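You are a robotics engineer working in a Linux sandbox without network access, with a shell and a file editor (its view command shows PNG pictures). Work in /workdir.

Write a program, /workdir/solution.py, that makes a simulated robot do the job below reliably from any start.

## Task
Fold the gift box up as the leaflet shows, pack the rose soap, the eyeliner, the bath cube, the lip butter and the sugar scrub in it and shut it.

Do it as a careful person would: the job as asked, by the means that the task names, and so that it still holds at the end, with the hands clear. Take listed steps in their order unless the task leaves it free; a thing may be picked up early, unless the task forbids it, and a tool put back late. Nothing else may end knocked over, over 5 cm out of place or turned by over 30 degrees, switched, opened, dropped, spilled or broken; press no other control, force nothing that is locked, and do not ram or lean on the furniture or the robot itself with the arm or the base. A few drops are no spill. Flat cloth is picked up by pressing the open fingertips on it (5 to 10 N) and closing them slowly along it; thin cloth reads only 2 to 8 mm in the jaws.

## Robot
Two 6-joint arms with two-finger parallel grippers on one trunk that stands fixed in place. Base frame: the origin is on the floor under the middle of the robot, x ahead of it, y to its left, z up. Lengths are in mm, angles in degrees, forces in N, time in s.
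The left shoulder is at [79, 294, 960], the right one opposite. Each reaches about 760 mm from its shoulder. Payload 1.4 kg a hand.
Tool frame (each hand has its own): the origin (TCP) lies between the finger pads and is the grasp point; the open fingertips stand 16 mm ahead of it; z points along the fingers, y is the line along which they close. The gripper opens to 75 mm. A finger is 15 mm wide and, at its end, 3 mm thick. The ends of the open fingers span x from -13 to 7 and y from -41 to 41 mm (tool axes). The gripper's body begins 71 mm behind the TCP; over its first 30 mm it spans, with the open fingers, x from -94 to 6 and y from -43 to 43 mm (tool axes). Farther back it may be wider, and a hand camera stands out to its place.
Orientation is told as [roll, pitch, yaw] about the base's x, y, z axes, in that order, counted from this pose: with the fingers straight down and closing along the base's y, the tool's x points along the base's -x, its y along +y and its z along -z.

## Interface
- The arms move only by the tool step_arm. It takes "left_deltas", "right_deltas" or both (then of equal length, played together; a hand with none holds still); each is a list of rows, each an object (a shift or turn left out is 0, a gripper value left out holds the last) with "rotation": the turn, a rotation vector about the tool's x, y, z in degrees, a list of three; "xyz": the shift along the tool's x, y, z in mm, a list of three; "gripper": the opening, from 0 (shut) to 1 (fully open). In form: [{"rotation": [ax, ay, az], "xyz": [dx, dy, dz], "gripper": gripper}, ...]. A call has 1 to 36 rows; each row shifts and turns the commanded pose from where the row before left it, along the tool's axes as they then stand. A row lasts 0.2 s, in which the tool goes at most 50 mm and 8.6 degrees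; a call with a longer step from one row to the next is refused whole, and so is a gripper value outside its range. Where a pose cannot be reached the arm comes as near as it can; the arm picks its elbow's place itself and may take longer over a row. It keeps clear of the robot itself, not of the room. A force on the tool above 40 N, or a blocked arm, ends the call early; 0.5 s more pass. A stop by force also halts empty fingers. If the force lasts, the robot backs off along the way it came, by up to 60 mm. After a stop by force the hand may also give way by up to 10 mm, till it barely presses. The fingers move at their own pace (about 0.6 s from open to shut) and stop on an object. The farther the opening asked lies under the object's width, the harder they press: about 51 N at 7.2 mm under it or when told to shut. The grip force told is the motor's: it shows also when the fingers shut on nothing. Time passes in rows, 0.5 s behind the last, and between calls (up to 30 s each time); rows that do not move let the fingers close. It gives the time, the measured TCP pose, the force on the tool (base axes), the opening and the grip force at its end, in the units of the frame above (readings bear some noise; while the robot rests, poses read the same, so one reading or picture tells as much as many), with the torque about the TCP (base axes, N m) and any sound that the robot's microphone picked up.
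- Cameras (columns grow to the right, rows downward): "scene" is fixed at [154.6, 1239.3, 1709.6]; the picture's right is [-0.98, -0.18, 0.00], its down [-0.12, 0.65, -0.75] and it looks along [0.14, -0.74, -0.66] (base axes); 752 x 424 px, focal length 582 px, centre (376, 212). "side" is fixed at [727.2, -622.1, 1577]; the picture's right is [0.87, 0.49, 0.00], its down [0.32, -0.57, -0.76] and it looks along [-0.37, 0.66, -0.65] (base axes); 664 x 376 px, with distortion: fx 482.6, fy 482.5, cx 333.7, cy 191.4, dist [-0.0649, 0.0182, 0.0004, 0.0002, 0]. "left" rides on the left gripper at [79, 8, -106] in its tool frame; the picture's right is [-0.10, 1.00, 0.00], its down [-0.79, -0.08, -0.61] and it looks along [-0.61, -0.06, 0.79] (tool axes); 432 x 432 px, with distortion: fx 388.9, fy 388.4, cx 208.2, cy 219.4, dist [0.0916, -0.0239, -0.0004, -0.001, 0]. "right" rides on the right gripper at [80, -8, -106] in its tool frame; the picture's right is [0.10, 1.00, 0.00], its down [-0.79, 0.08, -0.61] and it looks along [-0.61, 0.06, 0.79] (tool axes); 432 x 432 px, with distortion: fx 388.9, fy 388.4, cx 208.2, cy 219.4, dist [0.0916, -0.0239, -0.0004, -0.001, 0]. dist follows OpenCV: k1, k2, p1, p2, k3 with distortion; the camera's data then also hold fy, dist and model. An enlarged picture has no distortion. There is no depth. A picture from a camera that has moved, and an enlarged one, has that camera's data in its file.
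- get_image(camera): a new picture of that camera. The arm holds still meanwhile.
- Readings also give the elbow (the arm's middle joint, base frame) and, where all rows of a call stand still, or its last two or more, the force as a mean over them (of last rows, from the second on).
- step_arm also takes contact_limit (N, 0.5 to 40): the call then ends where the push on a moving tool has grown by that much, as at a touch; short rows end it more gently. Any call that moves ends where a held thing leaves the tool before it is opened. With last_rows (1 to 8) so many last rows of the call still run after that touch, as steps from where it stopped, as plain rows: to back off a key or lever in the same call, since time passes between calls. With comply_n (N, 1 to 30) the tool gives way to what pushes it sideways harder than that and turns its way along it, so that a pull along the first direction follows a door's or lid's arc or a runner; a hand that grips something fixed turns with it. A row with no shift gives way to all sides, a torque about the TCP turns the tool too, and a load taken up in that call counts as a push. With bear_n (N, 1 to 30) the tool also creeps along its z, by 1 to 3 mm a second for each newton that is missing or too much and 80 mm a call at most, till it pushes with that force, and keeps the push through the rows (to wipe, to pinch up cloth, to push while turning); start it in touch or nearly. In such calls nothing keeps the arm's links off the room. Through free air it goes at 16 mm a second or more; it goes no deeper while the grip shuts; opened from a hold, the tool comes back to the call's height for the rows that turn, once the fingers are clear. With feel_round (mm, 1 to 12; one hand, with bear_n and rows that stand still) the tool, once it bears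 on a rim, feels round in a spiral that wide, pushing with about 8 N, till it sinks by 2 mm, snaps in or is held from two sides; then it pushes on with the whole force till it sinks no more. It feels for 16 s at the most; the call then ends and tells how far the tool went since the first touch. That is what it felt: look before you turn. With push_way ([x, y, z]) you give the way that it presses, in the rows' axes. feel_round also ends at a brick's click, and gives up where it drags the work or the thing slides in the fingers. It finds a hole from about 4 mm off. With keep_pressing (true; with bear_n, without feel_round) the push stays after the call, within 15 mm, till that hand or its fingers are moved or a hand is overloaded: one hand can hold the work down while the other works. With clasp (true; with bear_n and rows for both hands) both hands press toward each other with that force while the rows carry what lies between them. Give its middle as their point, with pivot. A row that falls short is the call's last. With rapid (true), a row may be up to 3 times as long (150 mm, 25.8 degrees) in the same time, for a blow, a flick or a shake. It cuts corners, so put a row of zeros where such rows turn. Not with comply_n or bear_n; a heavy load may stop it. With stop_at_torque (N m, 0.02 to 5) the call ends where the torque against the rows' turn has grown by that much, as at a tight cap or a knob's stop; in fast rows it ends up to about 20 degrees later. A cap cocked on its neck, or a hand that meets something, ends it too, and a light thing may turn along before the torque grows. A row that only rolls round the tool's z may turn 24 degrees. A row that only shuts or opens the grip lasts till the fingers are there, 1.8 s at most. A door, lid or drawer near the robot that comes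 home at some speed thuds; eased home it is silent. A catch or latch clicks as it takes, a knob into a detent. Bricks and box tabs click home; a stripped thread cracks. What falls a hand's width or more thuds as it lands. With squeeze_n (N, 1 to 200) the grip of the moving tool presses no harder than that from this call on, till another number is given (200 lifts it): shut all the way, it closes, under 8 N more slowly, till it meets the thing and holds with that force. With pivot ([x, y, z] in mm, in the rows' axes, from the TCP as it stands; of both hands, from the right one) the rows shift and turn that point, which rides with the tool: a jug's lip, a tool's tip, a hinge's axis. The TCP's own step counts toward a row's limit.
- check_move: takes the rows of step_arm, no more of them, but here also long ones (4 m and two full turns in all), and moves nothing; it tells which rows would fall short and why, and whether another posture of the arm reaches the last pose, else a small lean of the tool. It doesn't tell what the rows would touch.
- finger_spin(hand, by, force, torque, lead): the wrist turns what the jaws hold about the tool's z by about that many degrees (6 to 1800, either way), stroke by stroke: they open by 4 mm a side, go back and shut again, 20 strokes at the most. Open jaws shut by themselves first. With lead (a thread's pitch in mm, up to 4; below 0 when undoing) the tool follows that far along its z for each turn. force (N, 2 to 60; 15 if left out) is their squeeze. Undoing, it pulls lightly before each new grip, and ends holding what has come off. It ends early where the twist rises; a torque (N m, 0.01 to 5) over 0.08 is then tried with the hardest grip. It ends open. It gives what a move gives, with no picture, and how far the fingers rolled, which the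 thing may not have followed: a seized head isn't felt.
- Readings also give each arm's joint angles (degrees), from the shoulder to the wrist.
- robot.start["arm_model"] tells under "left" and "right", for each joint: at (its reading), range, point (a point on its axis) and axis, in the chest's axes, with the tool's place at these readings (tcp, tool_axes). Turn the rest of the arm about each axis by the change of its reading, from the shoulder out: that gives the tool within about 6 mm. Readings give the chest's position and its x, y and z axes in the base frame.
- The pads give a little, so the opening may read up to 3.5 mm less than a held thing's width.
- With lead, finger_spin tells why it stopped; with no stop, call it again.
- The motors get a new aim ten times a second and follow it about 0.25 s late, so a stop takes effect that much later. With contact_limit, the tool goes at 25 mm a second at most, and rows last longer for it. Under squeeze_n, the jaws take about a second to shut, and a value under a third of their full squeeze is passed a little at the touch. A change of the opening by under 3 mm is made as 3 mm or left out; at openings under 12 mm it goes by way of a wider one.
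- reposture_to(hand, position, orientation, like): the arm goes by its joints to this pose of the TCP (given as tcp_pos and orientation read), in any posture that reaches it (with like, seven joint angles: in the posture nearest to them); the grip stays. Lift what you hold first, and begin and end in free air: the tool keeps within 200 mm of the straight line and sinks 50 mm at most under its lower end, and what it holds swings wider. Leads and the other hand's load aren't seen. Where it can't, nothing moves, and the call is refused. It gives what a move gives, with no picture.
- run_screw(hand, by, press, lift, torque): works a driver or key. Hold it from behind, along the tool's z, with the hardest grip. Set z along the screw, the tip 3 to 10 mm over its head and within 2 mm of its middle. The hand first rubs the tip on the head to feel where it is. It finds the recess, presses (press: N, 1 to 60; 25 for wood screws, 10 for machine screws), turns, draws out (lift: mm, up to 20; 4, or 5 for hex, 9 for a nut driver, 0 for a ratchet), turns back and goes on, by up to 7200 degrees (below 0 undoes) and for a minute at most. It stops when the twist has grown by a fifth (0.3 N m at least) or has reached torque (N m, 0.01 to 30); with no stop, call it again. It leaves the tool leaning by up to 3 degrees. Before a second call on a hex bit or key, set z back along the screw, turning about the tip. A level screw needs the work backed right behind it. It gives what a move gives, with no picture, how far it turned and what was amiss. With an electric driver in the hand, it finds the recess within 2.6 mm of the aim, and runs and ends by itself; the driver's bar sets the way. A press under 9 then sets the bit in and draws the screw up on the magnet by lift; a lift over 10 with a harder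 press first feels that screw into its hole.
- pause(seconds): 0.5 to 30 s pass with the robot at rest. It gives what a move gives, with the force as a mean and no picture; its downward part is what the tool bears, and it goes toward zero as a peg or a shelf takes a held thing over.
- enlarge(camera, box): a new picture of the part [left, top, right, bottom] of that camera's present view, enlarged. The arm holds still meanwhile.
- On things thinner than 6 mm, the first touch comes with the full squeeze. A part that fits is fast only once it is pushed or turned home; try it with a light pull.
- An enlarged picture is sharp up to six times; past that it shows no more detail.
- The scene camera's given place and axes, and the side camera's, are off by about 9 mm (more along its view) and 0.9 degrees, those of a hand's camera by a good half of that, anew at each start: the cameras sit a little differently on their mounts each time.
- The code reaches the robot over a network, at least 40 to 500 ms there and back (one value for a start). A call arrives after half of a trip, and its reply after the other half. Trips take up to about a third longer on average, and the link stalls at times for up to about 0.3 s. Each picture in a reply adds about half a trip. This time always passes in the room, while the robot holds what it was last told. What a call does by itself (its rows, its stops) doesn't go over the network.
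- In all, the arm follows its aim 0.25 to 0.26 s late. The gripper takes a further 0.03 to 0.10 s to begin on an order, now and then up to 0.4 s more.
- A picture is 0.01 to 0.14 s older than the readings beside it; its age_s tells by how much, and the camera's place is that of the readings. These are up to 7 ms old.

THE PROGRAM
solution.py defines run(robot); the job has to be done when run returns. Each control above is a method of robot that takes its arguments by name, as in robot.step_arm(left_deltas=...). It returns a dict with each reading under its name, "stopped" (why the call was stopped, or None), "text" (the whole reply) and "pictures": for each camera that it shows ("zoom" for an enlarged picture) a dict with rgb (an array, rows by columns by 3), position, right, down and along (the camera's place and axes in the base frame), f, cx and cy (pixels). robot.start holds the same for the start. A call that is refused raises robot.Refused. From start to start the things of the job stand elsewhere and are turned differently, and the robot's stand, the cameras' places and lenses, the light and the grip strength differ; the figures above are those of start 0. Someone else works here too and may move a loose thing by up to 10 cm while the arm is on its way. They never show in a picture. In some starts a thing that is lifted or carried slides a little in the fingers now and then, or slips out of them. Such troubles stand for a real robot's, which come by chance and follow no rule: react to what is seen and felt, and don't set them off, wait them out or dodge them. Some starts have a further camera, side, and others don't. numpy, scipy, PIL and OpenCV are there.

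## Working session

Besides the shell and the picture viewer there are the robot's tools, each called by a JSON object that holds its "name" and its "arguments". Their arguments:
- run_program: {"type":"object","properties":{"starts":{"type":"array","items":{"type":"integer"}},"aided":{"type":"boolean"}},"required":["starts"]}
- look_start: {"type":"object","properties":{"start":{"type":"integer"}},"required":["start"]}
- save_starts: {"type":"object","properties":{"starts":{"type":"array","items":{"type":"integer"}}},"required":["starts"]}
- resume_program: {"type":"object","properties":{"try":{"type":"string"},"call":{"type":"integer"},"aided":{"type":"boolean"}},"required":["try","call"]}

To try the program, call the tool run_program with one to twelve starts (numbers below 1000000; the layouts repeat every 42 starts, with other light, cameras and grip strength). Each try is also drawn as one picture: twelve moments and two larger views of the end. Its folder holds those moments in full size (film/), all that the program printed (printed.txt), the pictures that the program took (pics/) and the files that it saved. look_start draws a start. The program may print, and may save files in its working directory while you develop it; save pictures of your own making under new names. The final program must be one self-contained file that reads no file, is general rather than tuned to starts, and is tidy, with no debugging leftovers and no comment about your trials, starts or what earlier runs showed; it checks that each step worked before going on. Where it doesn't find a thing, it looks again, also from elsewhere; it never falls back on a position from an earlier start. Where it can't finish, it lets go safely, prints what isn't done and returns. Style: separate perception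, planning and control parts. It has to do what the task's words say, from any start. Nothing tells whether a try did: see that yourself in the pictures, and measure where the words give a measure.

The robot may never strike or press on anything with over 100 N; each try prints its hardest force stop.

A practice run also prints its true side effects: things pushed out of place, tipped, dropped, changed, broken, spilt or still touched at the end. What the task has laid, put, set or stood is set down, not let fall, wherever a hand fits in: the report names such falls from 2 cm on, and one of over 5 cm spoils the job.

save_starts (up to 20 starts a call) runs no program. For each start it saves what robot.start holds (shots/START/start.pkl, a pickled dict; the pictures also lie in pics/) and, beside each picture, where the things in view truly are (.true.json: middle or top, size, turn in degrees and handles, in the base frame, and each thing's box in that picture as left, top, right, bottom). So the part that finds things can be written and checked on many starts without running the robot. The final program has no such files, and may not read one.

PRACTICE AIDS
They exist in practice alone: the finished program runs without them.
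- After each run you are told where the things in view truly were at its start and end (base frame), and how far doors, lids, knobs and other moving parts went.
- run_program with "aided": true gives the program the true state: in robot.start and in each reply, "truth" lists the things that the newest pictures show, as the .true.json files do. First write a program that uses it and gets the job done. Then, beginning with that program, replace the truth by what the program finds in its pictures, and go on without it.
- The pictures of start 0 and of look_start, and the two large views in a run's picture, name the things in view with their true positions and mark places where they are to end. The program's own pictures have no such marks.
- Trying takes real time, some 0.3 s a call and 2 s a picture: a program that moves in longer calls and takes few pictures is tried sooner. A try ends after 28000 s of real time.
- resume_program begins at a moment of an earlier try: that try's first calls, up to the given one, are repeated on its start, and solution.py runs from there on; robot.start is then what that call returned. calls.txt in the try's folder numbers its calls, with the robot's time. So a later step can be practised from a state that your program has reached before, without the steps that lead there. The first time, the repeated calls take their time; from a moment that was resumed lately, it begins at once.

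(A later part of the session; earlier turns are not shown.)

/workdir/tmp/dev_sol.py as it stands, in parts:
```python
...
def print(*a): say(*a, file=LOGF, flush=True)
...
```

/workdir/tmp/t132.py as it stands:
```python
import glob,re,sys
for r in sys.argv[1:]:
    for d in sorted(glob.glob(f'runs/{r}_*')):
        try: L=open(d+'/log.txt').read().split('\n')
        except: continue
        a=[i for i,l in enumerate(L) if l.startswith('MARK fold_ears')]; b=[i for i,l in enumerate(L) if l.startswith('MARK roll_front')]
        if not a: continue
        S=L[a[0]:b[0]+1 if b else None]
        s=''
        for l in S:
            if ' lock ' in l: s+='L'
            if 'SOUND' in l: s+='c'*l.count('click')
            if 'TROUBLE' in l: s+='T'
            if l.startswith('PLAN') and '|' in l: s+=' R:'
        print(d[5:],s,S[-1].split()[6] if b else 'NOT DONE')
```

{"name": "run_program", "arguments": {"starts": [722,590,591,592,593,594,595,596,597,598], "aided": true}}

```text
start 722: the program ran to its end; ended at 914 s after 455 calls; force stops 0; side effects: none; picture: runs/067_start722/film.png
truly, at the start (base frame, mm): gift box middle [399.0, 260.0, 741.0], turned 41.0 degrees; rose soap middle [258.0, 2.0, 750.0], turned -95.0 degrees; gift box inside top [397.0, 262.0, 743.0], turned 41.0 degrees; eyeliner middle [350.0, -86.0, 749.0], turned -57.0 degrees; bath cube middle [365.0, 7.0, 750.0], turned -150.0 degrees; lip butter middle [461.0, 10.0, 749.0], turned -142.0 degrees; sugar scrub middle [264.0, -140.0, 750.0], turned -125.0 degrees; gift box left side middle [317.0, 189.0, 741.0], turned to -0.0 degrees (shut 90.0, open 0.0); gift box left back ear middle [243.0, 273.0, 741.0], turned to 0.0 degrees (shut 90.0, open 0.0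); gift box back wall middle [324.0, 345.0, 741.0], turned to -0.0 degrees (shut 90.0, open 0.0); gift box left lid wing middle [177.0, 364.0, 741.0], turned to 0.0 degrees (shut 90.0, open 0.0); gift box left front ear middle [392.0, 105.0, 741.0], turned to -0.0 degrees (shut 90.0, open 0.0); gift box lid middle [252.0, 426.0, 741.0], turned to 0.0 degrees (shut 90.0, open 0.0); gift box front wall middle [473.0, 175.0, 741.0], turned to -0.0 degrees (shut 90.0, open 0.0); gift box right side middle [480.0, 332.0, 741.0], turned to -0.0 degrees (shut 90.0, open 0.0); gift box right back ear middle [405.0, 416.0, 741.0], turned to 0.0 degrees (shut 90.0, open 0.0)
truly, at the end (base frame, mm): gift box middle [429.0, 231.0, 742.0], turned 11.0 degrees; gift box inside top [429.0, 233.0, 743.0], turned 11.0 degrees; eyeliner middle [350.0, -86.0, 749.0], turned -57.0 degrees; bath cube middle [305.0, 35.0, 750.0], turned -133.0 degrees; lip butter middle [486.0, -21.0, 750.0], turned -141.0 degrees; sugar scrub middle [264.0, -140.0, 750.0], turned -125.0 degrees; gift box left lid wing middle [290.0, 433.0, 742.0], turned to 0.1 degrees (shut 90.0, open 0.0); gift box lid flap middle [366.0, 550.0, 742.0], turned to 0.3 degrees (shut 90.0, open 0.0); gift box lid middle [386.0, 448.0, 741.0], turned to 0.0 degrees (shut 90.0, open 0.0); gift box left back ear middle [361.0, 306.0, 768.0], turned to 84.3 degrees (shut 90.0, open 0.0); gift box back wall middle [407.0, 342.0, 741.0], turned to -0.0 degrees (shut 90.0, open 0.0); gift box right lid wing middle [481.0, 471.0, 742.0], turned to 0.1 degrees (shut 90.0, open 0.0); gift box right back ear middle [464.0, 327.0, 768.0], turned to 82.6 degrees (shut 90.0, open 0.0); gift box left side middle [349.0, 216.0, 768.0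], turned to 89.2 degrees (shut 90.0, open 0.0)
truly, parts that move: gift box left side turns from 90 (shut) to 0 (open) degrees: -0 at the start, -0 to 141.5 on the way, 89.2 at the end; gift box left back ear turns from 90 (shut) to 0 (open) degrees: 0 at the start, -11.2 to 151.3 on the way, 84.3 at the end; gift box back wall turns from 90 (shut) to 0 (open) degrees: -0 at the start, -0.7 to 0.6 on the way, -0 at the end; gift box left lid wing turns from 90 (shut) to 0 (open) degrees: 0 at the start, 0 to 0.1 on the way, 0.1 at the end; gift box left front ear turns from 90 (shut) to 0 (open) degrees: -0 at the start, -11 to 152 on the way, 89.6 at the end; gift box lid turns from 90 (shut) to 0 (open) degrees: 0 at the start, 0 to 0.1 on the way, 0 at the end; gift box front wall turns from 90 (shut) to 0 (open) degrees: -0 at the start, -3 to 90.6 on the way, 89.5 at the end; gift box right side turns from 90 (shut) to 0 (open) degrees: -0 at the start, -0 to 151 on the way, 89.2 at the end

start 590: the program ran to its end; ended at 897 s after 458 calls; force stops 0; side effects: none; picture: runs/067_start590/film.png
truly, at the start (base frame, mm): gift box middle [458.0, 144.0, 741.0], turned -8.0 degrees; rose soap middle [572.0, -213.0, 750.0], turned -23.0 degrees; gift box inside top [458.0, 146.0, 743.0], turned -8.0 degrees; eyeliner middle [699.0, -93.0, 749.0], turned 166.0 degrees; bath cube middle [420.0, -161.0, 750.0], turned 0.0 degrees; lip butter middle [419.0, -230.0, 749.0], turned 19.0 degrees; sugar scrub middle [600.0, -114.0, 750.0], turned -34.0 degrees; gift box left front ear middle [334.0, 48.0, 741.0], turned to -0.0 degrees (shut 90.0, open 0.0); gift box left side middle [351.0, 160.0, 741.0], turned to -0.0 degrees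 (shut 90.0, open 0.0); gift box front wall middle [441.0, 32.0, 741.0], turned to -0.0 degrees (shut 90.0, open 0.0); gift box wall top middle [437.0, 2.0, 741.0], turned to -0.0 degrees (shut 90.0, open 0.0); gift box inner wall middle [432.0, -27.0, 741.0], turned to -0.0 degrees (shut 90.0, open 0.0); gift box left back ear middle [367.0, 271.0, 741.0], turned to 0.0 degrees (shut 90.0, open 0.0); gift box back wall middle [474.0, 256.0, 741.0], turned to -0.0 degrees (shut 90.0, open 0.0); gift box right front ear middle [548.0, 17.0, 741.0], turned to -0.0 degrees (shut 90.0, open 0.0); gift box right side middle [565.0, 128.0, 741.0], turned to -0.0 degrees (shut 90.0, open 0.0)
truly, at the end (base frame, mm): gift box middle [408.0, 139.0, 741.0], turned -2.0 degrees; rose soap middle [572.0, -213.0, 750.0], turned -23.0 degrees; gift box inside top [408.0, 140.0, 743.0], turned -2.0 degrees; eyeliner middle [699.0, -93.0, 749.0], turned 166.0 degrees; bath cube middle [420.0, -161.0, 750.0], turned 0.0 degrees; lip butter middle [419.0, -230.0, 749.0], turned 19.0 degrees; sugar scrub middle [600.0, -114.0, 750.0], turned -34.0 degrees; gift box left lid wing middle [318.0, 367.0, 742.0], turned to 0.0 degrees (shut 90.0, open 0.0); gift box lid flap middle [420.0, 463.0, 742.0], turned to 0.0 degrees (shut 90.0, open 0.0); gift box lid middle [416.0, 360.0, 741.0], turned to -0.0 degrees (shut 90.0, open 0.0); gift box left back ear middle [358.0, 225.0, 769.0], turned to 87.1 degrees (shut 90.0, open 0.0)
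truly, parts that move: gift box left front ear turns from 90 (shut) to 0 (open) degrees: -0 at the start, -2.2 to 150.7 on the way, 89.6 at the end; gift box left side turns from 90 (shut) to 0 (open) degrees: -0 at the start, -0 to 135.3 on the way, 89 at the end; gift box front wall turns from 90 (shut) to 0 (open) degrees: -0 at the start, -0.2 to 91.9 on the way, 89.5 at the end; gift box wall top turns from 90 (shut) to 0 (open) degrees: -0 at the start, -0 to 84.7 on the way, 82.9 at the end; gift box inner wall turns from 90 (shut) to 0 (open) degrees: -0 at the start, -0 to 123.3 on the way, 96.2 at the end; gift box left back ear turns from 90 (shut) to 0 (open) degrees: 0 at the start, -2.2 to 156.7 on the way, 87.1 at the end; gift box back wall turns from 90 (shut) to 0 (open) degrees: -0 at the start, -0.3 to 0.1 on the way, -0.3 at the end; gift box right front ear turns from 90 (shut) to 0 (open) degrees: -0 at the start, -10.9 to 153.6 on the way, 89.6 at the end

start 591: the program ran to its end; ended at 770 s after 356 calls; force stops 1, the hardest at 40 N; side effects: none; picture: runs/067_start591/film.png
truly, at the start (base frame, mm): gift box middle [347.0, 72.0, 741.0], turned 8.0 degrees; rose soap middle [217.0, -102.0, 750.0], turned -18.0 degrees; gift box inside top [347.0, 73.0, 743.0], turned 8.0 degrees; eyeliner middle [316.0, -255.0, 749.0], turned 136.0 degrees; bath cube middle [550.0, -141.0, 750.0], turned 22.0 degrees; lip butter middle [236.0, -191.0, 749.0], turned -2.0 degrees; sugar scrub middle [479.0, -177.0, 750.0], turned -180.0 degrees; gift box left side middle [240.0, 56.0, 741.0], turned to -0.0 degrees (shut 90.0, open 0.0); gift box left front ear middle [256.0, -55.0, 741.0], turned to -0.0 degrees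 (shut 90.0, open 0.0); gift box front wall middle [363.0, -40.0, 741.0], turned to -0.0 degrees (shut 90.0, open 0.0); gift box left back ear middle [224.0, 167.0, 741.0], turned to 0.0 degrees (shut 90.0, open 0.0); gift box wall top middle [368.0, -70.0, 741.0], turned to -0.0 degrees (shut 90.0, open 0.0); gift box back wall middle [331.0, 184.0, 741.0], turned to -0.0 degrees (shut 90.0, open 0.0); gift box inner wall middle [372.0, -99.0, 741.0], turned to -0.0 degrees (shut 90.0, open 0.0); gift box right side middle [454.0, 87.0, 741.0], turned to -0.0 degrees (shut 90.0, open 0.0); gift box right front ear middle [470.0, -24.0, 741.0], turned to -0.0 degrees (shut 90.0, open 0.0)
truly, at the end (base frame, mm): gift box middle [408.0, 166.0, 742.0], turned 2.0 degrees; rose soap middle [215.0, -105.0, 750.0], turned -20.0 degrees; gift box inside top [408.0, 168.0, 743.0], turned 2.0 degrees; eyeliner middle [316.0, -255.0, 749.0], turned 136.0 degrees; bath cube middle [550.0, -141.0, 750.0], turned 22.0 degrees; lip butter middle [236.0, -191.0, 749.0], turned -2.0 degrees; sugar scrub middle [479.0, -177.0, 750.0], turned -180.0 degrees; gift box left lid wing middle [302.0, 387.0, 742.0], turned to 0.3 degrees (shut 90.0, open 0.0); gift box lid flap middle [396.0, 491.0, 742.0], turned to 0.0 degrees (shut 90.0, open 0.0); gift box lid middle [400.0, 387.0, 741.0], turned to 0.0 degrees (shut 90.0, open 0.0); gift box left back ear middle [352.0, 250.0, 768.0], turned to 84.8 degrees (shut 90.0, open 0.0)
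truly, parts that move: gift box left side turns from 90 (shut) to 0 (open) degrees: -0 at the start, -0 to 141.5 on the way, 89.2 at the end; gift box left front ear turns from 90 (shut) to 0 (open) degrees: -0 at the start, -11 to 162.2 on the way, 89.6 at the end; gift box front wall turns from 90 (shut) to 0 (open) degrees: -0 at the start, -0.8 to 90.7 on the way, 89.5 at the end; gift box left back ear turns from 90 (shut) to 0 (open) degrees: 0 at the start, -11.2 to 152 on the way, 84.8 at the end; gift box wall top turns from 90 (shut) to 0 (open) degrees: -0 at the start, -0 to 88.1 on the way, 86.4 at the end; gift box back wall turns from 90 (shut) to 0 (open) degrees: -0 at the start, -0.8 to 0.4 on the way, -0 at the end; gift box inner wall turns from 90 (shut) to 0 (open) degrees: -0 at the start, -0 to 122.3 on the way, 92.8 at the end; gift box right side turns from 90 (shut) to 0 (open) degrees: -0 at the start, -0 to 148.3 on the way, 89.2 at the end

start 592: the program ran to its end; ended at 867 s after 415 calls; force stops 1, the hardest at 40 N; side effects: none; picture: runs/067_start592/film.png
truly, at the start (base frame, mm): gift box middle [408.0, 129.0, 741.0], turned 10.0 degrees; rose soap middle [372.0, -152.0, 750.0], turned -37.0 degrees; gift box inside top [408.0, 131.0, 743.0], turned 10.0 degrees; eyeliner middle [457.0, -295.0, 749.0], turned -119.0 degrees; bath cube middle [518.0, -200.0, 750.0], turned 8.0 degrees; lip butter middle [617.0, -216.0, 749.0], turned -14.0 degrees; sugar scrub middle [325.0, -222.0, 750.0], turned 90.0 degrees; gift box left front ear middle [321.0, 0.0, 741.0], turned to -0.0 degrees (shut 90.0, open 0.0); gift box left side middle [301.0, 111.0, 741.0], turned to -0.0 degrees (shut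 90.0, open 0.0); gift box front wall middle [428.0, 18.0, 741.0], turned to -0.0 degrees (shut 90.0, open 0.0); gift box wall top middle [433.0, -12.0, 741.0], turned to -0.0 degrees (shut 90.0, open 0.0); gift box left back ear middle [282.0, 221.0, 741.0], turned to 0.0 degrees (shut 90.0, open 0.0); gift box inner wall middle [438.0, -41.0, 741.0], turned to -0.0 degrees (shut 90.0, open 0.0); gift box back wall middle [388.0, 241.0, 741.0], turned to -0.0 degrees (shut 90.0, open 0.0); gift box right front ear middle [534.0, 37.0, 741.0], turned to -0.0 degrees (shut 90.0, open 0.0); gift box right side middle [514.0, 148.0, 741.0], turned to -0.0 degrees (shut 90.0, open 0.0)
truly, at the end (base frame, mm): gift box middle [385.0, 172.0, 742.0], turned 11.0 degrees; rose soap middle [372.0, -152.0, 750.0], turned -37.0 degrees; gift box inside top [385.0, 173.0, 743.0], turned 11.0 degrees; eyeliner middle [457.0, -295.0, 749.0], turned -119.0 degrees; bath cube middle [518.0, -200.0, 750.0], turned 8.0 degrees; lip butter middle [617.0, -216.0, 749.0], turned -14.0 degrees; sugar scrub middle [325.0, -222.0, 750.0], turned 90.0 degrees; gift box lid flap middle [322.0, 490.0, 742.0], turned to 0.0 degrees (shut 90.0, open 0.0); gift box left lid wing middle [245.0, 373.0, 742.0], turned to 0.1 degrees (shut 90.0, open 0.0); gift box lid middle [342.0, 389.0, 742.0], turned to -0.0 degrees (shut 90.0, open 0.0); gift box right lid wing middle [437.0, 411.0, 742.0], turned to 0.1 degrees (shut 90.0, open 0.0); gift box left back ear middle [317.0, 245.0, 768.0], turned to 85.1 degrees (shut 90.0, open 0.0); gift box back wall middle [363.0, 283.0, 742.0], turned to 0.0 degrees (shut 90.0, open 0.0); gift box right back ear middle [420.0, 267.0, 768.0], turned to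 83.2 degrees (shut 90.0, open 0.0)
truly, parts that move: gift box left front ear turns from 90 (shut) to 0 (open) degrees: -0 at the start, -5.1 to 148.8 on the way, 89.6 at the end; gift box left side turns from 90 (shut) to 0 (open) degrees: -0 at the start, -0 to 138.1 on the way, 89.1 at the end; gift box front wall turns from 90 (shut) to 0 (open) degrees: -0 at the start, -0.3 to 91.4 on the way, 89.5 at the end; gift box wall top turns from 90 (shut) to 0 (open) degrees: -0 at the start, -0 to 87.4 on the way, 85.6 at the end; gift box left back ear turns from 90 (shut) to 0 (open) degrees: 0 at the start, -5.2 to 153.4 on the way, 85.1 at the end; gift box inner wall turns from 90 (shut) to 0 (open) degrees: -0 at the start, -0 to 123 on the way, 93.6 at the end; gift box back wall turns from 90 (shut) to 0 (open) degrees: -0 at the start, -0.8 to 0.1 on the way, 0 at the end; gift box right front ear turns from 90 (shut) to 0 (open) degrees: -0 at the start, -31 to 142.8 on the way, 89.6 at the end

start 593: the program ran to its end; ended at 880 s after 410 calls; force stops 1, the hardest at 40 N; side effects: none; picture: runs/067_start593/film.png
truly, at the start (base frame, mm): gift box middle [422.0, 99.0, 741.0], turned -12.0 degrees; rose soap middle [385.0, -204.0, 750.0], turned 132.0 degrees; gift box inside top [423.0, 101.0, 743.0], turned -12.0 degrees; eyeliner middle [255.0, -300.0, 749.0], turned -25.0 degrees; bath cube middle [538.0, -196.0, 750.0], turned 85.0 degrees; lip butter middle [242.0, -117.0, 749.0], turned 96.0 degrees; sugar scrub middle [467.0, -295.0, 750.0], turned -134.0 degrees; gift box left front ear middle [294.0, 11.0, 741.0], turned to -0.0 degrees (shut 90.0, open 0.0); gift box left side middle [316.0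, 121.0, 741.0], turned to -0.0 degrees (shut 90.0, open 0.0); gift box front wall middle [400.0, -12.0, 741.0], turned to -0.0 degrees (shut 90.0, open 0.0); gift box wall top middle [394.0, -41.0, 741.0], turned to -0.0 degrees (shut 90.0, open 0.0); gift box inner wall middle [388.0, -70.0, 741.0], turned to -0.0 degrees (shut 90.0, open 0.0); gift box left back ear middle [339.0, 231.0, 741.0], turned to 0.0 degrees (shut 90.0, open 0.0); gift box back wall middle [445.0, 210.0, 741.0], turned to -0.0 degrees (shut 90.0, open 0.0); gift box right front ear middle [506.0, -33.0, 741.0], turned to -0.0 degrees (shut 90.0, open 0.0); gift box right side middle [528.0, 77.0, 741.0], turned to -0.0 degrees (shut 90.0, open 0.0)
truly, at the end (base frame, mm): gift box middle [373.0, 134.0, 742.0], turned 0.0 degrees; rose soap middle [385.0, -204.0, 750.0], turned 132.0 degrees; gift box inside top [373.0, 136.0, 743.0], turned 0.0 degrees; eyeliner middle [255.0, -300.0, 749.0], turned -25.0 degrees; bath cube middle [538.0, -196.0, 750.0], turned 85.0 degrees; lip butter middle [242.0, -117.0, 749.0], turned 96.0 degrees; sugar scrub middle [467.0, -295.0, 750.0], turned -134.0 degrees; gift box left lid wing middle [274.0, 358.0, 742.0], turned to 0.0 degrees (shut 90.0, open 0.0); gift box lid flap middle [371.0, 459.0, 742.0], turned to 0.0 degrees (shut 90.0, open 0.0); gift box lid middle [371.0, 355.0, 741.0], turned to 0.0 degrees (shut 90.0, open 0.0); gift box left back ear middle [320.0, 220.0, 768.0], turned to 83.8 degrees (shut 90.0, open 0.0); gift box right lid wing middle [469.0, 359.0, 742.0], turned to 0.1 degrees (shut 90.0, open 0.0); gift box back wall middle [372.0, 247.0, 742.0], turned to -0.0 degrees (shut 90.0, open 0.0)
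truly, parts that move: gift box left front ear turns from 90 (shut) to 0 (open) degrees: -0 at the start, -4.7 to 150.3 on the way, 89.6 at the end; gift box left side turns from 90 (shut) to 0 (open) degrees: -0 at the start, -0 to 137 on the way, 89.2 at the end; gift box front wall turns from 90 (shut) to 0 (open) degrees: -0 at the start, -0.1 to 91.5 on the way, 89.5 at the end; gift box wall top turns from 90 (shut) to 0 (open) degrees: -0 at the start, -0.1 to 89 on the way, 87.2 at the end; gift box inner wall turns from 90 (shut) to 0 (open) degrees: -0 at the start, -0.3 to 121.7 on the way, 92 at the end; gift box left back ear turns from 90 (shut) to 0 (open) degrees: 0 at the start, -4.7 to 149.7 on the way, 83.8 at the end; gift box back wall turns from 90 (shut) to 0 (open) degrees: -0 at the start, -0.2 to 0.1 on the way, -0 at the end; gift box right front ear turns from 90 (shut) to 0 (open) degrees: -0 at the start, -18.9 to 156.7 on the way, 89.6 at the end

start 594: the program ran to its end; ended at 734 s after 390 calls; force stops 0; side effects: none; picture: runs/067_start594/film.png
truly, at the start (base frame, mm): gift box middle [420.0, 95.0, 741.0], turned 24.0 degrees; rose soap middle [494.0, -188.0, 750.0], turned 163.0 degrees; gift box inside top [419.0, 97.0, 743.0], turned 24.0 degrees; eyeliner middle [364.0, -172.0, 749.0], turned -4.0 degrees; bath cube middle [398.0, -257.0, 750.0], turned 159.0 degrees; lip butter middle [320.0, -278.0, 749.0], turned -2.0 degrees; sugar scrub middle [501.0, -297.0, 750.0], turned -154.0 degrees; gift box left side middle [321.0, 52.0, 741.0], turned to 0.0 degrees (shut 90.0, open 0.0); gift box left front ear middle [366.0, -51.0, 741.0], turned to -0.0 degrees (shut 90.0, open 0.0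); gift box left back ear middle [276.0, 155.0, 741.0], turned to 0.0 degrees (shut 90.0, open 0.0); gift box front wall middle [465.0, -9.0, 741.0], turned to -0.0 degrees (shut 90.0, open 0.0); gift box back wall middle [374.0, 199.0, 741.0], turned to -0.0 degrees (shut 90.0, open 0.0); gift box wall top middle [477.0, -36.0, 741.0], turned to -0.0 degrees (shut 90.0, open 0.0); gift box inner wall middle [489.0, -63.0, 741.0], turned to -0.0 degrees (shut 90.0, open 0.0); gift box left lid wing middle [240.0, 262.0, 741.0], turned to 0.0 degrees (shut 90.0, open 0.0); gift box right side middle [519.0, 138.0, 741.0], turned to -0.0 degrees (shut 90.0, open 0.0)
truly, at the end (base frame, mm): gift box middle [380.0, 134.0, 742.0], turned 2.0 degrees; rose soap middle [494.0, -188.0, 750.0], turned 163.0 degrees; gift box inside top [380.0, 136.0, 743.0], turned 2.0 degrees; eyeliner middle [364.0, -172.0, 749.0], turned -4.0 degrees; bath cube middle [398.0, -257.0, 750.0], turned 159.0 degrees; lip butter middle [320.0, -278.0, 749.0], turned -2.0 degrees; sugar scrub middle [501.0, -297.0, 750.0], turned -154.0 degrees; gift box lid flap middle [367.0, 459.0, 742.0], turned to 0.0 degrees (shut 90.0, open 0.0); gift box left lid wing middle [273.0, 355.0, 742.0], turned to 0.0 degrees (shut 90.0, open 0.0); gift box lid middle [371.0, 355.0, 741.0], turned to 0.0 degrees (shut 90.0, open 0.0); gift box left back ear middle [324.0, 218.0, 768.0], turned to 85.9 degrees (shut 90.0, open 0.0); gift box right lid wing middle [469.0, 363.0, 742.0], turned to 0.1 degrees (shut 90.0, open 0.0)
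truly, parts that move: gift box left side turns from 90 (shut) to 0 (open) degrees: 0 at the start, 0 to 140.3 on the way, 89.2 at the end; gift box left front ear turns from 90 (shut) to 0 (open) degrees: -0 at the start, -8.6 to 150.8 on the way, 89.6 at the end; gift box left back ear turns from 90 (shut) to 0 (open) degrees: 0 at the start, -8.8 to 154.1 on the way, 85.9 at the end; gift box front wall turns from 90 (shut) to 0 (open) degrees: -0 at the start, -0.1 to 90.6 on the way, 89.5 at the end; gift box back wall turns from 90 (shut) to 0 (open) degrees: -0 at the start, -0.3 to 0.1 on the way, -0.3 at the end; gift box wall top turns from 90 (shut) to 0 (open) degrees: -0 at the start, -0.1 to 89.6 on the way, 87.9 at the end; gift box inner wall turns from 90 (shut) to 0 (open) degrees: -0 at the start, -0.2 to 124.1 on the way, 91.3 at the end; gift box left lid wing turns from 90 (shut) to 0 (open) degrees: 0 at the start, 0 to 0 on the way, 0 at the end

start 595: the program ran to its end; ended at 1054 s after 462 calls; force stops 0; side effects: none; picture: runs/067_start595/film.png
truly, at the start (base frame, mm): gift box middle [452.0, 157.0, 741.0], turned -6.0 degrees; rose soap middle [497.0, -134.0, 750.0], turned -17.0 degrees; gift box inside top [452.0, 159.0, 743.0], turned -6.0 degrees; eyeliner middle [366.0, -98.0, 749.0], turned 173.0 degrees; bath cube middle [604.0, -125.0, 750.0], turned 163.0 degrees; lip butter middle [287.0, -105.0, 749.0], turned -21.0 degrees; sugar scrub middle [380.0, -180.0, 750.0], turned -138.0 degrees; gift box left front ear middle [333.0, 56.0, 741.0], turned to -0.0 degrees (shut 90.0, open 0.0); gift box left side middle [344.0, 168.0, 741.0], turned to -0.0 degrees (shut 90.0, open 0.0);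 gift box front wall middle [441.0, 44.0, 741.0], turned to -0.0 degrees (shut 90.0, open 0.0); gift box wall top middle [438.0, 15.0, 741.0], turned to -0.0 degrees (shut 90.0, open 0.0); gift box inner wall middle [435.0, -15.0, 741.0], turned to -0.0 degrees (shut 90.0, open 0.0); gift box left back ear middle [356.0, 280.0, 741.0], turned to 0.0 degrees (shut 90.0, open 0.0); gift box back wall middle [463.0, 270.0, 741.0], turned to -0.0 degrees (shut 90.0, open 0.0); gift box right front ear middle [548.0, 34.0, 741.0], turned to -0.0 degrees (shut 90.0, open 0.0); gift box right side middle [560.0, 146.0, 741.0], turned to -0.0 degrees (shut 90.0, open 0.0)
truly, at the end (base frame, mm): gift box middle [388.0, 127.0, 742.0], turned 1.0 degrees; rose soap middle [497.0, -134.0, 750.0], turned -17.0 degrees; gift box inside top [388.0, 129.0, 743.0], turned 1.0 degrees; eyeliner middle [296.0, -173.0, 749.0], turned 173.0 degrees; bath cube middle [604.0, -125.0, 750.0], turned 163.0 degrees; lip butter middle [287.0, -105.0, 749.0], turned -21.0 degrees; sugar scrub middle [380.0, -180.0, 750.0], turned -138.0 degrees; gift box left lid wing middle [286.0, 350.0, 742.0], turned to 0.1 degrees (shut 90.0, open 0.0); gift box lid flap middle [381.0, 452.0, 742.0], turned to 0.0 degrees (shut 90.0, open 0.0); gift box lid middle [383.0, 349.0, 741.0], turned to -0.0 degrees (shut 90.0, open 0.0); gift box left back ear middle [334.0, 211.0, 768.0], turned to 87.6 degrees (shut 90.0, open 0.0)
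truly, parts that move: gift box left front ear turns from 90 (shut) to 0 (open) degrees: -0 at the start, -3.8 to 148 on the way, 89.6 at the end; gift box left side turns from 90 (shut) to 0 (open) degrees: -0 at the start, -0 to 137.1 on the way, 89.2 at the end; gift box front wall turns from 90 (shut) to 0 (open) degrees: -0 at the start, -0.1 to 90.8 on the way, 89.5 at the end; gift box wall top turns from 90 (shut) to 0 (open) degrees: -0 at the start, -0.1 to 89.3 on the way, 87.5 at the end; gift box inner wall turns from 90 (shut) to 0 (open) degrees: -0 at the start, -0 to 122 on the way, 91.7 at the end; gift box left back ear turns from 90 (shut) to 0 (open) degrees: 0 at the start, -3.8 to 155.7 on the way, 87.6 at the end; gift box back wall turns from 90 (shut) to 0 (open) degrees: -0 at the start, -0.2 to 0.1 on the way, -0 at the end; gift box right front ear turns from 90 (shut) to 0 (open) degrees: -0 at the start, -13.4 to 145.7 on the way, 89.6 at the end

start 596: the program ran to its end; ended at 1019 s after 475 calls; force stops 0; side effects: none; picture: runs/067_start596/film.png
truly, at the start (base frame, mm): gift box middle [399.0, 260.0, 741.0], turned 41.0 degrees; rose soap middle [258.0, 1.0, 750.0], turned -95.0 degrees; gift box inside top [397.0, 262.0, 743.0], turned 41.0 degrees; eyeliner middle [350.0, -86.0, 749.0], turned -57.0 degrees; bath cube middle [365.0, 7.0, 750.0], turned -151.0 degrees; lip butter middle [461.0, 10.0, 749.0], turned -142.0 degrees; sugar scrub middle [264.0, -140.0, 750.0], turned -125.0 degrees; gift box left side middle [317.0, 189.0, 741.0], turned to -0.0 degrees (shut 90.0, open 0.0); gift box left front ear middle [392.0, 105.0, 741.0], turned to -0.0 degrees (shut 90.0, open 0.0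); gift box left back ear middle [243.0, 273.0, 741.0], turned to 0.0 degrees (shut 90.0, open 0.0); gift box front wall middle [474.0, 175.0, 741.0], turned to -0.0 degrees (shut 90.0, open 0.0); gift box back wall middle [324.0, 345.0, 741.0], turned to -0.0 degrees (shut 90.0, open 0.0); gift box wall top middle [493.0, 153.0, 741.0], turned to -0.0 degrees (shut 90.0, open 0.0); gift box inner wall middle [513.0, 131.0, 741.0], turned to -0.0 degrees (shut 90.0, open 0.0); gift box right side middle [480.0, 332.0, 741.0], turned to -0.0 degrees (shut 90.0, open 0.0); gift box right front ear middle [554.0, 247.0, 741.0], turned to -0.0 degrees (shut 90.0, open 0.0)
truly, at the end (base frame, mm): gift box middle [393.0, 167.0, 742.0], turned 12.0 degrees; rose soap middle [264.0, -22.0, 750.0], turned -95.0 degrees; gift box inside top [393.0, 168.0, 743.0], turned 12.0 degrees; eyeliner middle [350.0, -86.0, 749.0], turned -57.0 degrees; bath cube middle [426.0, -62.0, 750.0], turned -120.0 degrees; lip butter middle [523.0, -101.0, 750.0], turned -142.0 degrees; gift box lid flap middle [324.0, 484.0, 742.0], turned to 0.0 degrees (shut 90.0, open 0.0); gift box left lid wing middle [250.0, 366.0, 742.0], turned to 0.1 degrees (shut 90.0, open 0.0); gift box lid middle [346.0, 383.0, 741.0], turned to 0.0 degrees (shut 90.0, open 0.0); gift box right lid wing middle [441.0, 407.0, 742.0], turned to 0.1 degrees (shut 90.0, open 0.0); gift box left back ear middle [324.0, 239.0, 768.0], turned to 84.7 degrees (shut 90.0, open 0.0); gift box back wall middle [369.0, 277.0, 742.0], turned to -0.0 degrees (shut 90.0, open 0.0); gift box right back ear middle [426.0, 264.0, 768.0], turned to 79.8 degrees (shut 90.0, open 0.0)
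truly, parts that move: gift box left side turns from 90 (shut) to 0 (open) degrees: -0 at the start, -0 to 141.3 on the way, 89.3 at the end; gift box left front ear turns from 90 (shut) to 0 (open) degrees: -0 at the start, -10.6 to 160.4 on the way, 89.6 at the end; gift box left back ear turns from 90 (shut) to 0 (open) degrees: 0 at the start, -10.8 to 151.1 on the way, 84.7 at the end; gift box front wall turns from 90 (shut) to 0 (open) degrees: -0 at the start, -2.6 to 90.5 on the way, 89.5 at the end; gift box back wall turns from 90 (shut) to 0 (open) degrees: -0 at the start, -0.5 to 0.3 on the way, -0 at the end; gift box wall top turns from 90 (shut) to 0 (open) degrees: -0 at the start, -3.4 to 90 on the way, 88.4 at the end; gift box inner wall turns from 90 (shut) to 0 (open) degrees: -0 at the start, -0.3 to 126 on the way, 90.8 at the end; gift box right side turns from 90 (shut) to 0 (open) degrees: -0 at the start, -0 to 150.9 on the way, 89.6 at the end

start 597: the program ran to its end; ended at 1004 s after 432 calls; force stops 2, the hardest at 42 N; side effects: none; picture: runs/067_start597/film.png
truly, at the start (base frame, mm): gift box middle [464.0, 82.0, 741.0], turned 0.0 degrees; rose soap middle [637.0, -216.0, 750.0], turned -101.0 degrees; gift box inside top [464.0, 84.0, 743.0], turned 0.0 degrees; eyeliner middle [442.0, -173.0, 749.0], turned -11.0 degrees; bath cube middle [556.0, -219.0, 750.0], turned 115.0 degrees; lip butter middle [333.0, -242.0, 749.0], turned 39.0 degrees; sugar scrub middle [480.0, -273.0, 750.0], turned 32.0 degrees; gift box left side middle [355.0, 82.0, 741.0], turned to -0.0 degrees (shut 90.0, open 0.0); gift box left front ear middle [355.0, -30.0, 741.0], turned to -0.0 degrees (shut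 90.0, open 0.0); gift box left back ear middle [356.0, 195.0, 741.0], turned to 0.0 degrees (shut 90.0, open 0.0); gift box front wall middle [463.0, -31.0, 741.0], turned to -0.0 degrees (shut 90.0, open 0.0); gift box wall top middle [463.0, -61.0, 741.0], turned to -0.0 degrees (shut 90.0, open 0.0); gift box inner wall middle [463.0, -91.0, 741.0], turned to -0.0 degrees (shut 90.0, open 0.0); gift box back wall middle [464.0, 195.0, 741.0], turned to -0.0 degrees (shut 90.0, open 0.0); gift box left lid wing middle [367.0, 307.0, 741.0], turned to 0.0 degrees (shut 90.0, open 0.0); gift box right side middle [572.0, 82.0, 741.0], turned to -0.0 degrees (shut 90.0, open 0.0)
truly, at the end (base frame, mm): gift box middle [423.0, 88.0, 741.0], turned -8.0 degrees; rose soap middle [637.0, -216.0, 750.0], turned -101.0 degrees; gift box inside top [423.0, 90.0, 743.0], turned -8.0 degrees; eyeliner middle [442.0, -173.0, 749.0], turned -11.0 degrees; bath cube middle [556.0, -219.0, 750.0], turned 115.0 degrees; lip butter middle [333.0, -242.0, 749.0], turned 39.0 degrees; sugar scrub middle [480.0, -273.0, 750.0], turned 32.0 degrees; gift box left lid wing middle [359.0, 325.0, 742.0], turned to 0.3 degrees (shut 90.0, open 0.0); gift box lid flap middle [470.0, 409.0, 742.0], turned to 0.0 degrees (shut 90.0, open 0.0)
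truly, parts that move: gift box left side turns from 90 (shut) to 0 (open) degrees: -0 at the start, -0 to 138.5 on the way, 88.9 at the end; gift box left front ear turns from 90 (shut) to 0 (open) degrees: -0 at the start, -7.3 to 149.8 on the way, 89.6 at the end; gift box left back ear turns from 90 (shut) to 0 (open) degrees: 0 at the start, -7.3 to 151.2 on the way, 84.9 at the end; gift box front wall turns from 90 (shut) to 0 (open) degrees: -0 at the start, -0.1 to 91.3 on the way, 89.5 at the end; gift box wall top turns from 90 (shut) to 0 (open) degrees: -0 at the start, -0.2 to 87.2 on the way, 85.5 at the end; gift box inner wall turns from 90 (shut) to 0 (open) degrees: -0 at the start, -0.1 to 123.2 on the way, 93.7 at the end; gift box back wall turns from 90 (shut) to 0 (open) degrees: -0 at the start, -0.6 to 0.5 on the way, 0 at the end; gift box left lid wing turns from 90 (shut) to 0 (open) degrees: 0 at the start, 0 to 0.4 on the way, 0.3 at the end

start 598: the program ran to its end; ended at 1000 s after 462 calls; force stops 1, the hardest at 40 N; side effects: none; picture: runs/067_start598/film.png
truly, at the start (base frame, mm): gift box middle [463.0, 307.0, 741.0], turned 4.0 degrees; rose soap middle [497.0, -41.0, 750.0], turned 46.0 degrees; gift box inside top [463.0, 309.0, 743.0], turned 4.0 degrees; eyeliner middle [547.0, -174.0, 749.0], turned 43.0 degrees; bath cube middle [419.0, 58.0, 750.0], turned -151.0 degrees; lip butter middle [335.0, -176.0, 749.0], turned 61.0 degrees; sugar scrub middle [610.0, -1.0, 750.0], turned -58.0 degrees; gift box left front ear middle [363.0, 188.0, 741.0], turned to -0.0 degrees (shut 90.0, open 0.0); gift box left side middle [355.0, 300.0, 741.0], turned to -0.0 degrees (shut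 90.0, open 0.0); gift box front wall middle [471.0, 194.0, 741.0], turned to -0.0 degrees (shut 90.0, open 0.0); gift box wall top middle [473.0, 165.0, 741.0], turned to -0.0 degrees (shut 90.0, open 0.0); gift box inner wall middle [475.0, 135.0, 741.0], turned to -0.0 degrees (shut 90.0, open 0.0); gift box left back ear middle [348.0, 412.0, 741.0], turned to 0.0 degrees (shut 90.0, open 0.0); gift box back wall middle [455.0, 420.0, 741.0], turned to -0.0 degrees (shut 90.0, open 0.0); gift box right front ear middle [578.0, 202.0, 741.0], turned to -0.0 degrees (shut 90.0, open 0.0); gift box right side middle [571.0, 315.0, 741.0], turned to -0.0 degrees (shut 90.0, open 0.0)
truly, at the end (base frame, mm): gift box middle [417.0, 216.0, 742.0], turned 0.0 degrees; rose soap middle [497.0, -41.0, 750.0], turned 46.0 degrees; gift box inside top [417.0, 218.0, 743.0], turned 0.0 degrees; eyeliner middle [547.0, -174.0, 749.0], turned 43.0 degrees; bath cube middle [419.0, -168.0, 750.0], turned -179.0 degrees; lip butter middle [335.0, -176.0, 749.0], turned 61.0 degrees; sugar scrub middle [610.0, -1.0, 750.0], turned -58.0 degrees; gift box left lid wing middle [320.0, 441.0, 742.0], turned to 0.5 degrees (shut 90.0, open 0.0); gift box lid flap middle [417.0, 540.0, 742.0], turned to 0.0 degrees (shut 90.0, open 0.0); gift box lid middle [417.0, 437.0, 741.0], turned to 0.0 degrees (shut 90.0, open 0.0); gift box left back ear middle [364.0, 301.0, 768.0], turned to 86.8 degrees (shut 90.0, open 0.0); gift box back wall middle [417.0, 329.0, 741.0], turned to -0.0 degrees (shut 90.0, open 0.0)
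truly, parts that move: gift box left front ear turns from 90 (shut) to 0 (open) degrees: -0 at the start, -3.2 to 150.9 on the way, 89.6 at the end; gift box left side turns from 90 (shut) to 0 (open) degrees: -0 at the start, -0 to 135.7 on the way, 89.2 at the end; gift box front wall turns from 90 (shut) to 0 (open) degrees: -0 at the start, -0.2 to 91.7 on the way, 89.5 at the end; gift box wall top turns from 90 (shut) to 0 (open) degrees: -0 at the start, -0.1 to 89.6 on the way, 87.9 at the end; gift box inner wall turns from 90 (shut) to 0 (open) degrees: -0 at the start, -0.1 to 122.5 on the way, 91.3 at the end; gift box left back ear turns from 90 (shut) to 0 (open) degrees: 0 at the start, -3.2 to 155 on the way, 86.8 at the end; gift box back wall turns from 90 (shut) to 0 (open) degrees: -0 at the start, -0.8 to 0.1 on the way, -0 at the end; gift box right front ear turns from 90 (shut) to 0 (open) degrees: -0 at the start, -8.1 to 153.5 on the way, 89.6 at the end
```

```bash
cd /workdir; python3 tmp/t132.py 067; for d in runs/067_*; do echo == $d; grep -h "FORCED\|TROUBLE\|STOP\|Not done\|Traceback\|thud\|WRONG" $d/log.txt | grep -v "left the tool" | cut -c1-150; awk '/^FORCED/,/^MARK roll_front/' $d/log.txt | grep "SEEN" | head -2| cut -c1-170; done
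```

```text
067_start590  R: R:LLccL 408,139,-2
067_start591  R: R:LLLcc 408,166,2
067_start592  R: R:LLLcc 385,172,11
067_start593  R: R:LLccL 373,134,0
067_start594  R: R:LLccL 380,134,2
067_start595  R: R:LLccL 388,127,1
067_start596  R: R:LLccL 393,167,12
067_start597  R: R:LLccL 423,88,-8
067_start598  R: R:LLccL 417,216,0
067_start722  R:LLccL 429,231,11
== runs/067_start590
FORCED nopress True
SEEN n4 402,143,-3 fro=54(+3) inn=73 lbe=88 lfe=88(+6) ls=86(+6) rbe=80 rfe=88 rs=83 top=28(-3)
SEEN n3 401,138,-2 fro=89 inn=90(-6) lbe=87 lfe=88 ls=91 rbe=81 rfe=88 rs=89 top=90(+7)
== runs/067_start591
  STOP 106 stopped in row 2 (left hand): the force on the tool passed its limit at 40 N (the readings []
FORCED nopress True
SEEN n3 411,171,0 fro=55(+3) inn=74(+2) lbe=85 lfe=88 ls=86(+3) rbe=85 rfe=89(+4) rs=88 top=28(-5)
SEEN n3 410,165,1 fro=90 inn=89(-4) lbe=85 lfe=88 ls=90 rbe=85 rfe=88 rs=90 top=90(+3)
== runs/067_start592
WRONG None {'right side': np.float64(-14.104416885005335)} [ 8.8  0.5 -0.1]
  STOP 126 stopped in row 12 (left hand): the force on the tool passed its limit at 40 N (the reading []
FORCED nopress True
SEEN n3 393,177,9 fro=54(+2) inn=74 lbe=85 lfe=88(+5) ls=82 rbe=83 rfe=89(+3) rs=89 top=28(-4)
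SEEN n3 393,172,11 fro=89 inn=90(-4) lbe=85 lfe=88 ls=89 rbe=83 rfe=88 rs=90 top=90(+5)
== runs/067_start593
  STOP 76 stopped in row 3 (left hand): the force on the tool passed its limit at 40 N (the readings []
FORCED nopress True
SEEN n3 378,142,-1 fro=54 inn=75(+3) lbe=85 lfe=87(+4) ls=82 rbe=85 rfe=88 rs=87 top=28(-4)
SEEN n2 379,141,0 fro=53 inn=75(+3) lbe=84 lfe=87(+4) ls=82 rbe=85 rfe=89 rs=88 top=29(-4)
== runs/067_start594
FORCED nopress True
SEEN n3 383,134,0 fro=54 inn=77(+5) lbe=87 lfe=86 ls=87(+3) rbe=85 rfe=88(+2) rs=88 top=27(-6)
SEEN n3 382,128,1 fro=89 inn=90 lbe=86 lfe=88 ls=90 rbe=85 rfe=88 rs=90 top=90
== runs/067_start595
FORCED nopress True
SEEN n3 392,133,0 fro=53 inn=77(+5) lbe=89 lfe=86(+3) ls=82 rbe=81 rfe=86(+3) rs=88(+3) top=28(-5)
SEEN n2 393,132,0 fro=53 inn=76(+4) lbe=88 lfe=86(+2) ls=82 rbe=81 rfe=86(+3) rs=86 top=27(-5)
== runs/067_start596
FORCED nopress True
  STOP 419 None ["right hand out of reach, approached as far as the arm can: row 1 (row 1: the arm can't take that pose from this posture; short by 0.
SEEN n3 391,164,10 fro=53 inn=80(+6) lbe=86 lfe=90 ls=85 rbe=80 rfe=92(+3) rs=90 top=28(-5)
SEEN n3 390,159,11 fro=89 inn=90 lbe=85 lfe=88 ls=90 rbe=80 rfe=88 rs=90 top=89
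== runs/067_start597
  STOP 89 stopped in row 3 (left hand): the force on the tool passed its limit at 40 N (the readings []
  STOP 340 stopped in row 14 (left hand): the force on the tool passed its limit at 42 N (the reading []
FORCED nopress True
SEEN n3 433,87,-9 fro=53 inn=78(+5) lbe=86 lfe=88(+4) ls=83 rbe=84 rfe=88 rs=89 top=27(-6)
SEEN n3 430,86,-8 fro=90 inn=89(-4) lbe=85 lfe=88 ls=90 rbe=84 rfe=88 rs=90 top=90(+5)
== runs/067_start598
  STOP 108 stopped in row 2 (left hand): the force on the tool passed its limit at 40 N (the readings []
FORCED nopress True
WRONG None {'left front ear': np.float64(7.766083671698794)} [-1.9 -1.2 -0.8]
SEEN n3 418,218,-1 fro=51 inn=72 lbe=88 lfe=89(+8) ls=83 rbe=84 rfe=90(+3) rs=87(+4) top=27(-6)
SEEN n3 417,214,0 fro=90 inn=89(-2) lbe=88 lfe=88 ls=90 rbe=85 rfe=88 rs=90 top=90
== runs/067_start722
  STOP 440 None ["right hand out of reach, approached as far as the arm can: row 1 (row 1: the arm can't take that pose from this posture; short by 0.
```

```bash
cd /workdir; for d in runs/067_start{591,593,597,598}; do echo == $d; grep -B5 -A2 "force on the tool passed" $d/log.txt | cut -c1-150; done
```

```text
== runs/067_start591
  look #100 left 0.95 [ 3.2 -0.2  0.4] rfe+9
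  move #101 t211 l [-109.6  -42.6   12.9] tilt-3.3 F [0 0 0] w63.1/63 g0 | 339,67,7 rfe=-10 rs=87
  touch #103 t214 l [-108.2  -40.2    2.3] tilt-2.5 F [ 0  1 10] w63.1/63 g0 | 339,67,7 rfe=-10 rs=87
  insist #104 t220 l [-107.1  -38.1    2.2] tilt-2.6 F [-2  0 27] w54.9/38 g6 | 338,67,7 rfe=-10 rs=87
  insist #105 t224 l [-101.9  -39.2   21.3] tilt35.6 F [-3 -2 21] w48.8/38 g13 | 340,67,8 ls=38 rfe=-10 rs=87
  STOP 106 stopped in row 2 (left hand): the force on the tool passed its limit at 40 N (the readings []
  insist #106 t225 l [-106.2  -38.3   23.7] tilt37.0 F [-3  1  0] w42.8/43 g0 | 341,68,8 ls=11 rfe=-10 rs=87
  look #107 scene 0.92 [ 2.9 -0.5 -0.3] rfe+9
== runs/067_start593
  look #70 left 1.00 [4.6 2.9 0.8] 
  move #71 t150 l [-109.7    1.9   12.2] tilt-2.8 F [0 1 1] w61.0/61 g0 | 418,99,-12 ls=17
  touch #73 t153 l [-107.7   -1.5    3. ] tilt-2.8 F [-1  0 16] w61.0/61 g0 | 418,99,-12 ls=17
  insist #74 t159 l [-107.4    0.     1. ] tilt-2.5 F [-1  0 26] w51.4/36 g10 | 417,99,-12 ls=17
  insist #75 t162 l [-102.9   -1.1   20.7] tilt35.9 F [ 0  0 21] w47.2/36 g12 | 417,99,-12 ls=56
  STOP 76 stopped in row 3 (left hand): the force on the tool passed its limit at 40 N (the readings []
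  insist #76 t163 l [-104.1   -0.3   22.4] tilt35.9 F [-1  1  2] w55.1/55 g0 | 417,99,-12 ls=26
  look #77 scene 0.93 [4.2 3.6 0.9] 
== runs/067_start597
  look #81 left 1.00 [ 7.6 -1.8  0.2] 
  move #82 t188 l [-110.3   39.4    9.5] tilt-2.6 F [0 1 1] w60.8/61 g0 | 460,81,-1 ls=17
  touch #86 t193 l [-108.7   39.5    4.2] tilt-2.9 F [-1  0 10] w60.8/61 g0 | 460,81,-1 ls=17
  insist #87 t200 l [-106.4   41.     4.4] tilt-2.5 F [ 0  1 24] w50.8/36 g7 | 458,81,-1 ls=17
  insist #88 t202 l [-106.5   40.8   18.4] tilt26.1 F [-1  1 20] w47.4/36 g17 | 458,81,-1 ls=46
  STOP 89 stopped in row 3 (left hand): the force on the tool passed its limit at 40 N (the readings []
  insist #89 t204 l [-106.    39.9   19.2] tilt25.9 F [-2  2  2] w54.9/55 g0 | 460,80,-1 ls=21
  look #90 scene 0.96 [ 7.9 -1.6  0.3] 
--
SEEN n2 440,95,-9 inn=19 lbe=86 lfe=83 ls=83 rbe=85 rfe=87 rs=78
  mark 331
PLAN 331 0s Sweep rs a78 in52 top25 lean0 K0.9
  look #333 left 0.74 [ 8.6 -2.1 -0. ] 
  touch #338 t812 l [67.5 -0.1  4.8] tilt0.1 F [-4  0  7] w75.0/75 g0 | 432,98,-9 lbe=86 lfe=83 ls=82 rbe=84 rfe=86 rs=77
  STOP 340 stopped in row 14 (left hand): the force on the tool passed its limit at 42 N (the reading []
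  insist #340 t817 l [62.1 -1.7 20.4] tilt24.8 F [-2  2  1] w65.1/65 g0 | 432,99,-10 lbe=85 lfe=83 ls=82 rbe=84 rfe=86 rs=90
  insist #341 t821 l [64.5  2.8 71.9] tilt-1.2 F [-6  4  0] w75.0/75 g0 | 431,99,-10 lbe=85 lfe=83 ls=82 rbe=84 rfe=86 rs=88
== runs/067_start598
  look #102 left 0.98 [-0.6  1.4 -0.2] 
  move #103 t210 l [-105.8   -5.6   16.3] tilt-3.1 F [0 0 1] w61.9/62 g0 | 466,308,5 ls=14
  touch #105 t213 l [-109.9   -5.5    6.1] tilt-2.5 F [-1  7 19] w61.9/62 g0 | 466,308,5 ls=14
  insist #106 t220 l [-110.1   -5.6    4.5] tilt-1.7 F [-1 -1 27] w50.6/37 g6 | 465,308,5 ls=14
  insist #107 t223 l [-105.2   -6.4   23.5] tilt31.3 F [ 0 -1 23] w48.4/37 g12 | 465,308,5 ls=48
  STOP 108 stopped in row 2 (left hand): the force on the tool passed its limit at 40 N (the readings []
  insist #108 t224 l [-106.9   -8.8   25.4] tilt31.7 F [-1  0  2] w43.7/44 g0 | 467,307,5 ls=21
  look #109 scene 0.99 [-0.4 -0.2  0.4] 
```

```bash
cd /workdir; grep -B3 -A3 "out of reach" runs/067_start722/log.txt | cut -c1-260; python3 - <<'E'
import glob,re,collections
C=collections.Counter(); K=[]
for f in sorted(glob.glob('/workdir/runs/06[1237]_*/log.txt')):
    last=None
    for l in open(f):
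        if l.startswith('PLAN') or l.startswith('SLIDE'):
            last=l; m=re.search(r'(Pry|Sweep) (\w+) .* K([\d.]+)',l)
            if m: K.append([m[1],m[2],float(m[3]),None])
        if 'force on the tool passed' in l:
            m=re.search(r'(Pry|Sweep) (\w+) .* K([\d.]+)',last); row=re.search(r'row (\d+)',l)
            if m: K[-1][3]=row and int(row[1])
            else: print(f[14:26],last[:110].strip(),l[:40])
for kind in ('Pry','Sweep'):
    for lo,hi in ((0,1.5),(1.5,2),(2,2.5),(2.5,3),(3,3.5),(3.5,4),(4,9)):
        s=[k for k in K if k[0]==kind and lo<=k[2]<hi]; print(kind,lo,hi,len(s),[k[3] for k in s if k[3]])
E
```

```text
  touch #437 t879 l [ 72.  -81.6  60.1] tilt0.5 F [ 2 -1  6] w0.0/0 g40 | 429,231,11 fro=90 inn=120 lbe=84 lfe=90 ls=88 rbe=83 rfe=90 rs=88 top=59
  lock #438 t880 l [ 72.5 -82.8  59.7] tilt0.2 F [-1  1 12] w0.0/0 g40 | 429,231,11 fro=90 inn=120 lbe=84 lfe=90 ls=88 rbe=83 rfe=90 rs=88 top=60
  lock #439 t882 l [ 72.9 -81.6  59.8] tilt0.0 F [ 1  1 22] w0.0/0 g40 | 429,231,11 fro=90 inn=120 lbe=84 lfe=90 ls=88 rbe=83 rfe=90 rs=88 top=60
  STOP 440 None ["right hand out of reach, approached as far as the arm can: row 1 (row 1: the arm can't take that pose from this posture; short by 0.0 mm and 3.0 degre"]
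  SOUND 440 ['heard: click, click']
  grip #440 t884 r [-43.4 -85.6  24.5] tilt-0.0 F [-1  0  0] w13.0/13 g0 | 429,231,11 fro=90 inn=97 lbe=84 lfe=90 ls=89 rbe=83 rfe=90 rs=89 top=82
  grip #441 t885 r [-43.4 -85.6  24.5] tilt-0.0 F [0 0 0] w8.6/0 g52 | 429,231,11 fro=90 inn=98 lbe=84 lfe=90 ls=89 rbe=83 rfe=90 rs=89 top=82
062_start585 PLAN 287 133s l at [  0 170   3] z [ 0.  0. -1.] x [0.2 1.  0. ] c3 | r at [-118 -122    4] z [ 0.6  0.2 -0.8]   STOP 296 stopped in row 7 (right hand)
063_start651 PLAN 661 1s r at [-19 -80  34] z [-0.   0.7 -0.7] x [-1.  0.  0.] c2 | l at [  1 259  73] z [ 0.  -0.6 -0.8] x   STOP 676 stopped in row 4 (left hand):
Pry 0 1.5 238 [7]
Pry 1.5 2 110 [4, 2, 12, 3]
Pry 2 2.5 187 [4, 3, 2, 3, 4, 2]
Pry 2.5 3 78 [2, 3]
Pry 3 3.5 16 []
Pry 3.5 4 1 []
Pry 4 9 16 []
Sweep 0 1.5 150 [15, 14]
Sweep 1.5 2 119 [23]
Sweep 2 2.5 118 [1, 3]
Sweep 2.5 3 45 []
Sweep 3 3.5 16 []
Sweep 3.5 4 6 []
Sweep 4 9 5 []
```

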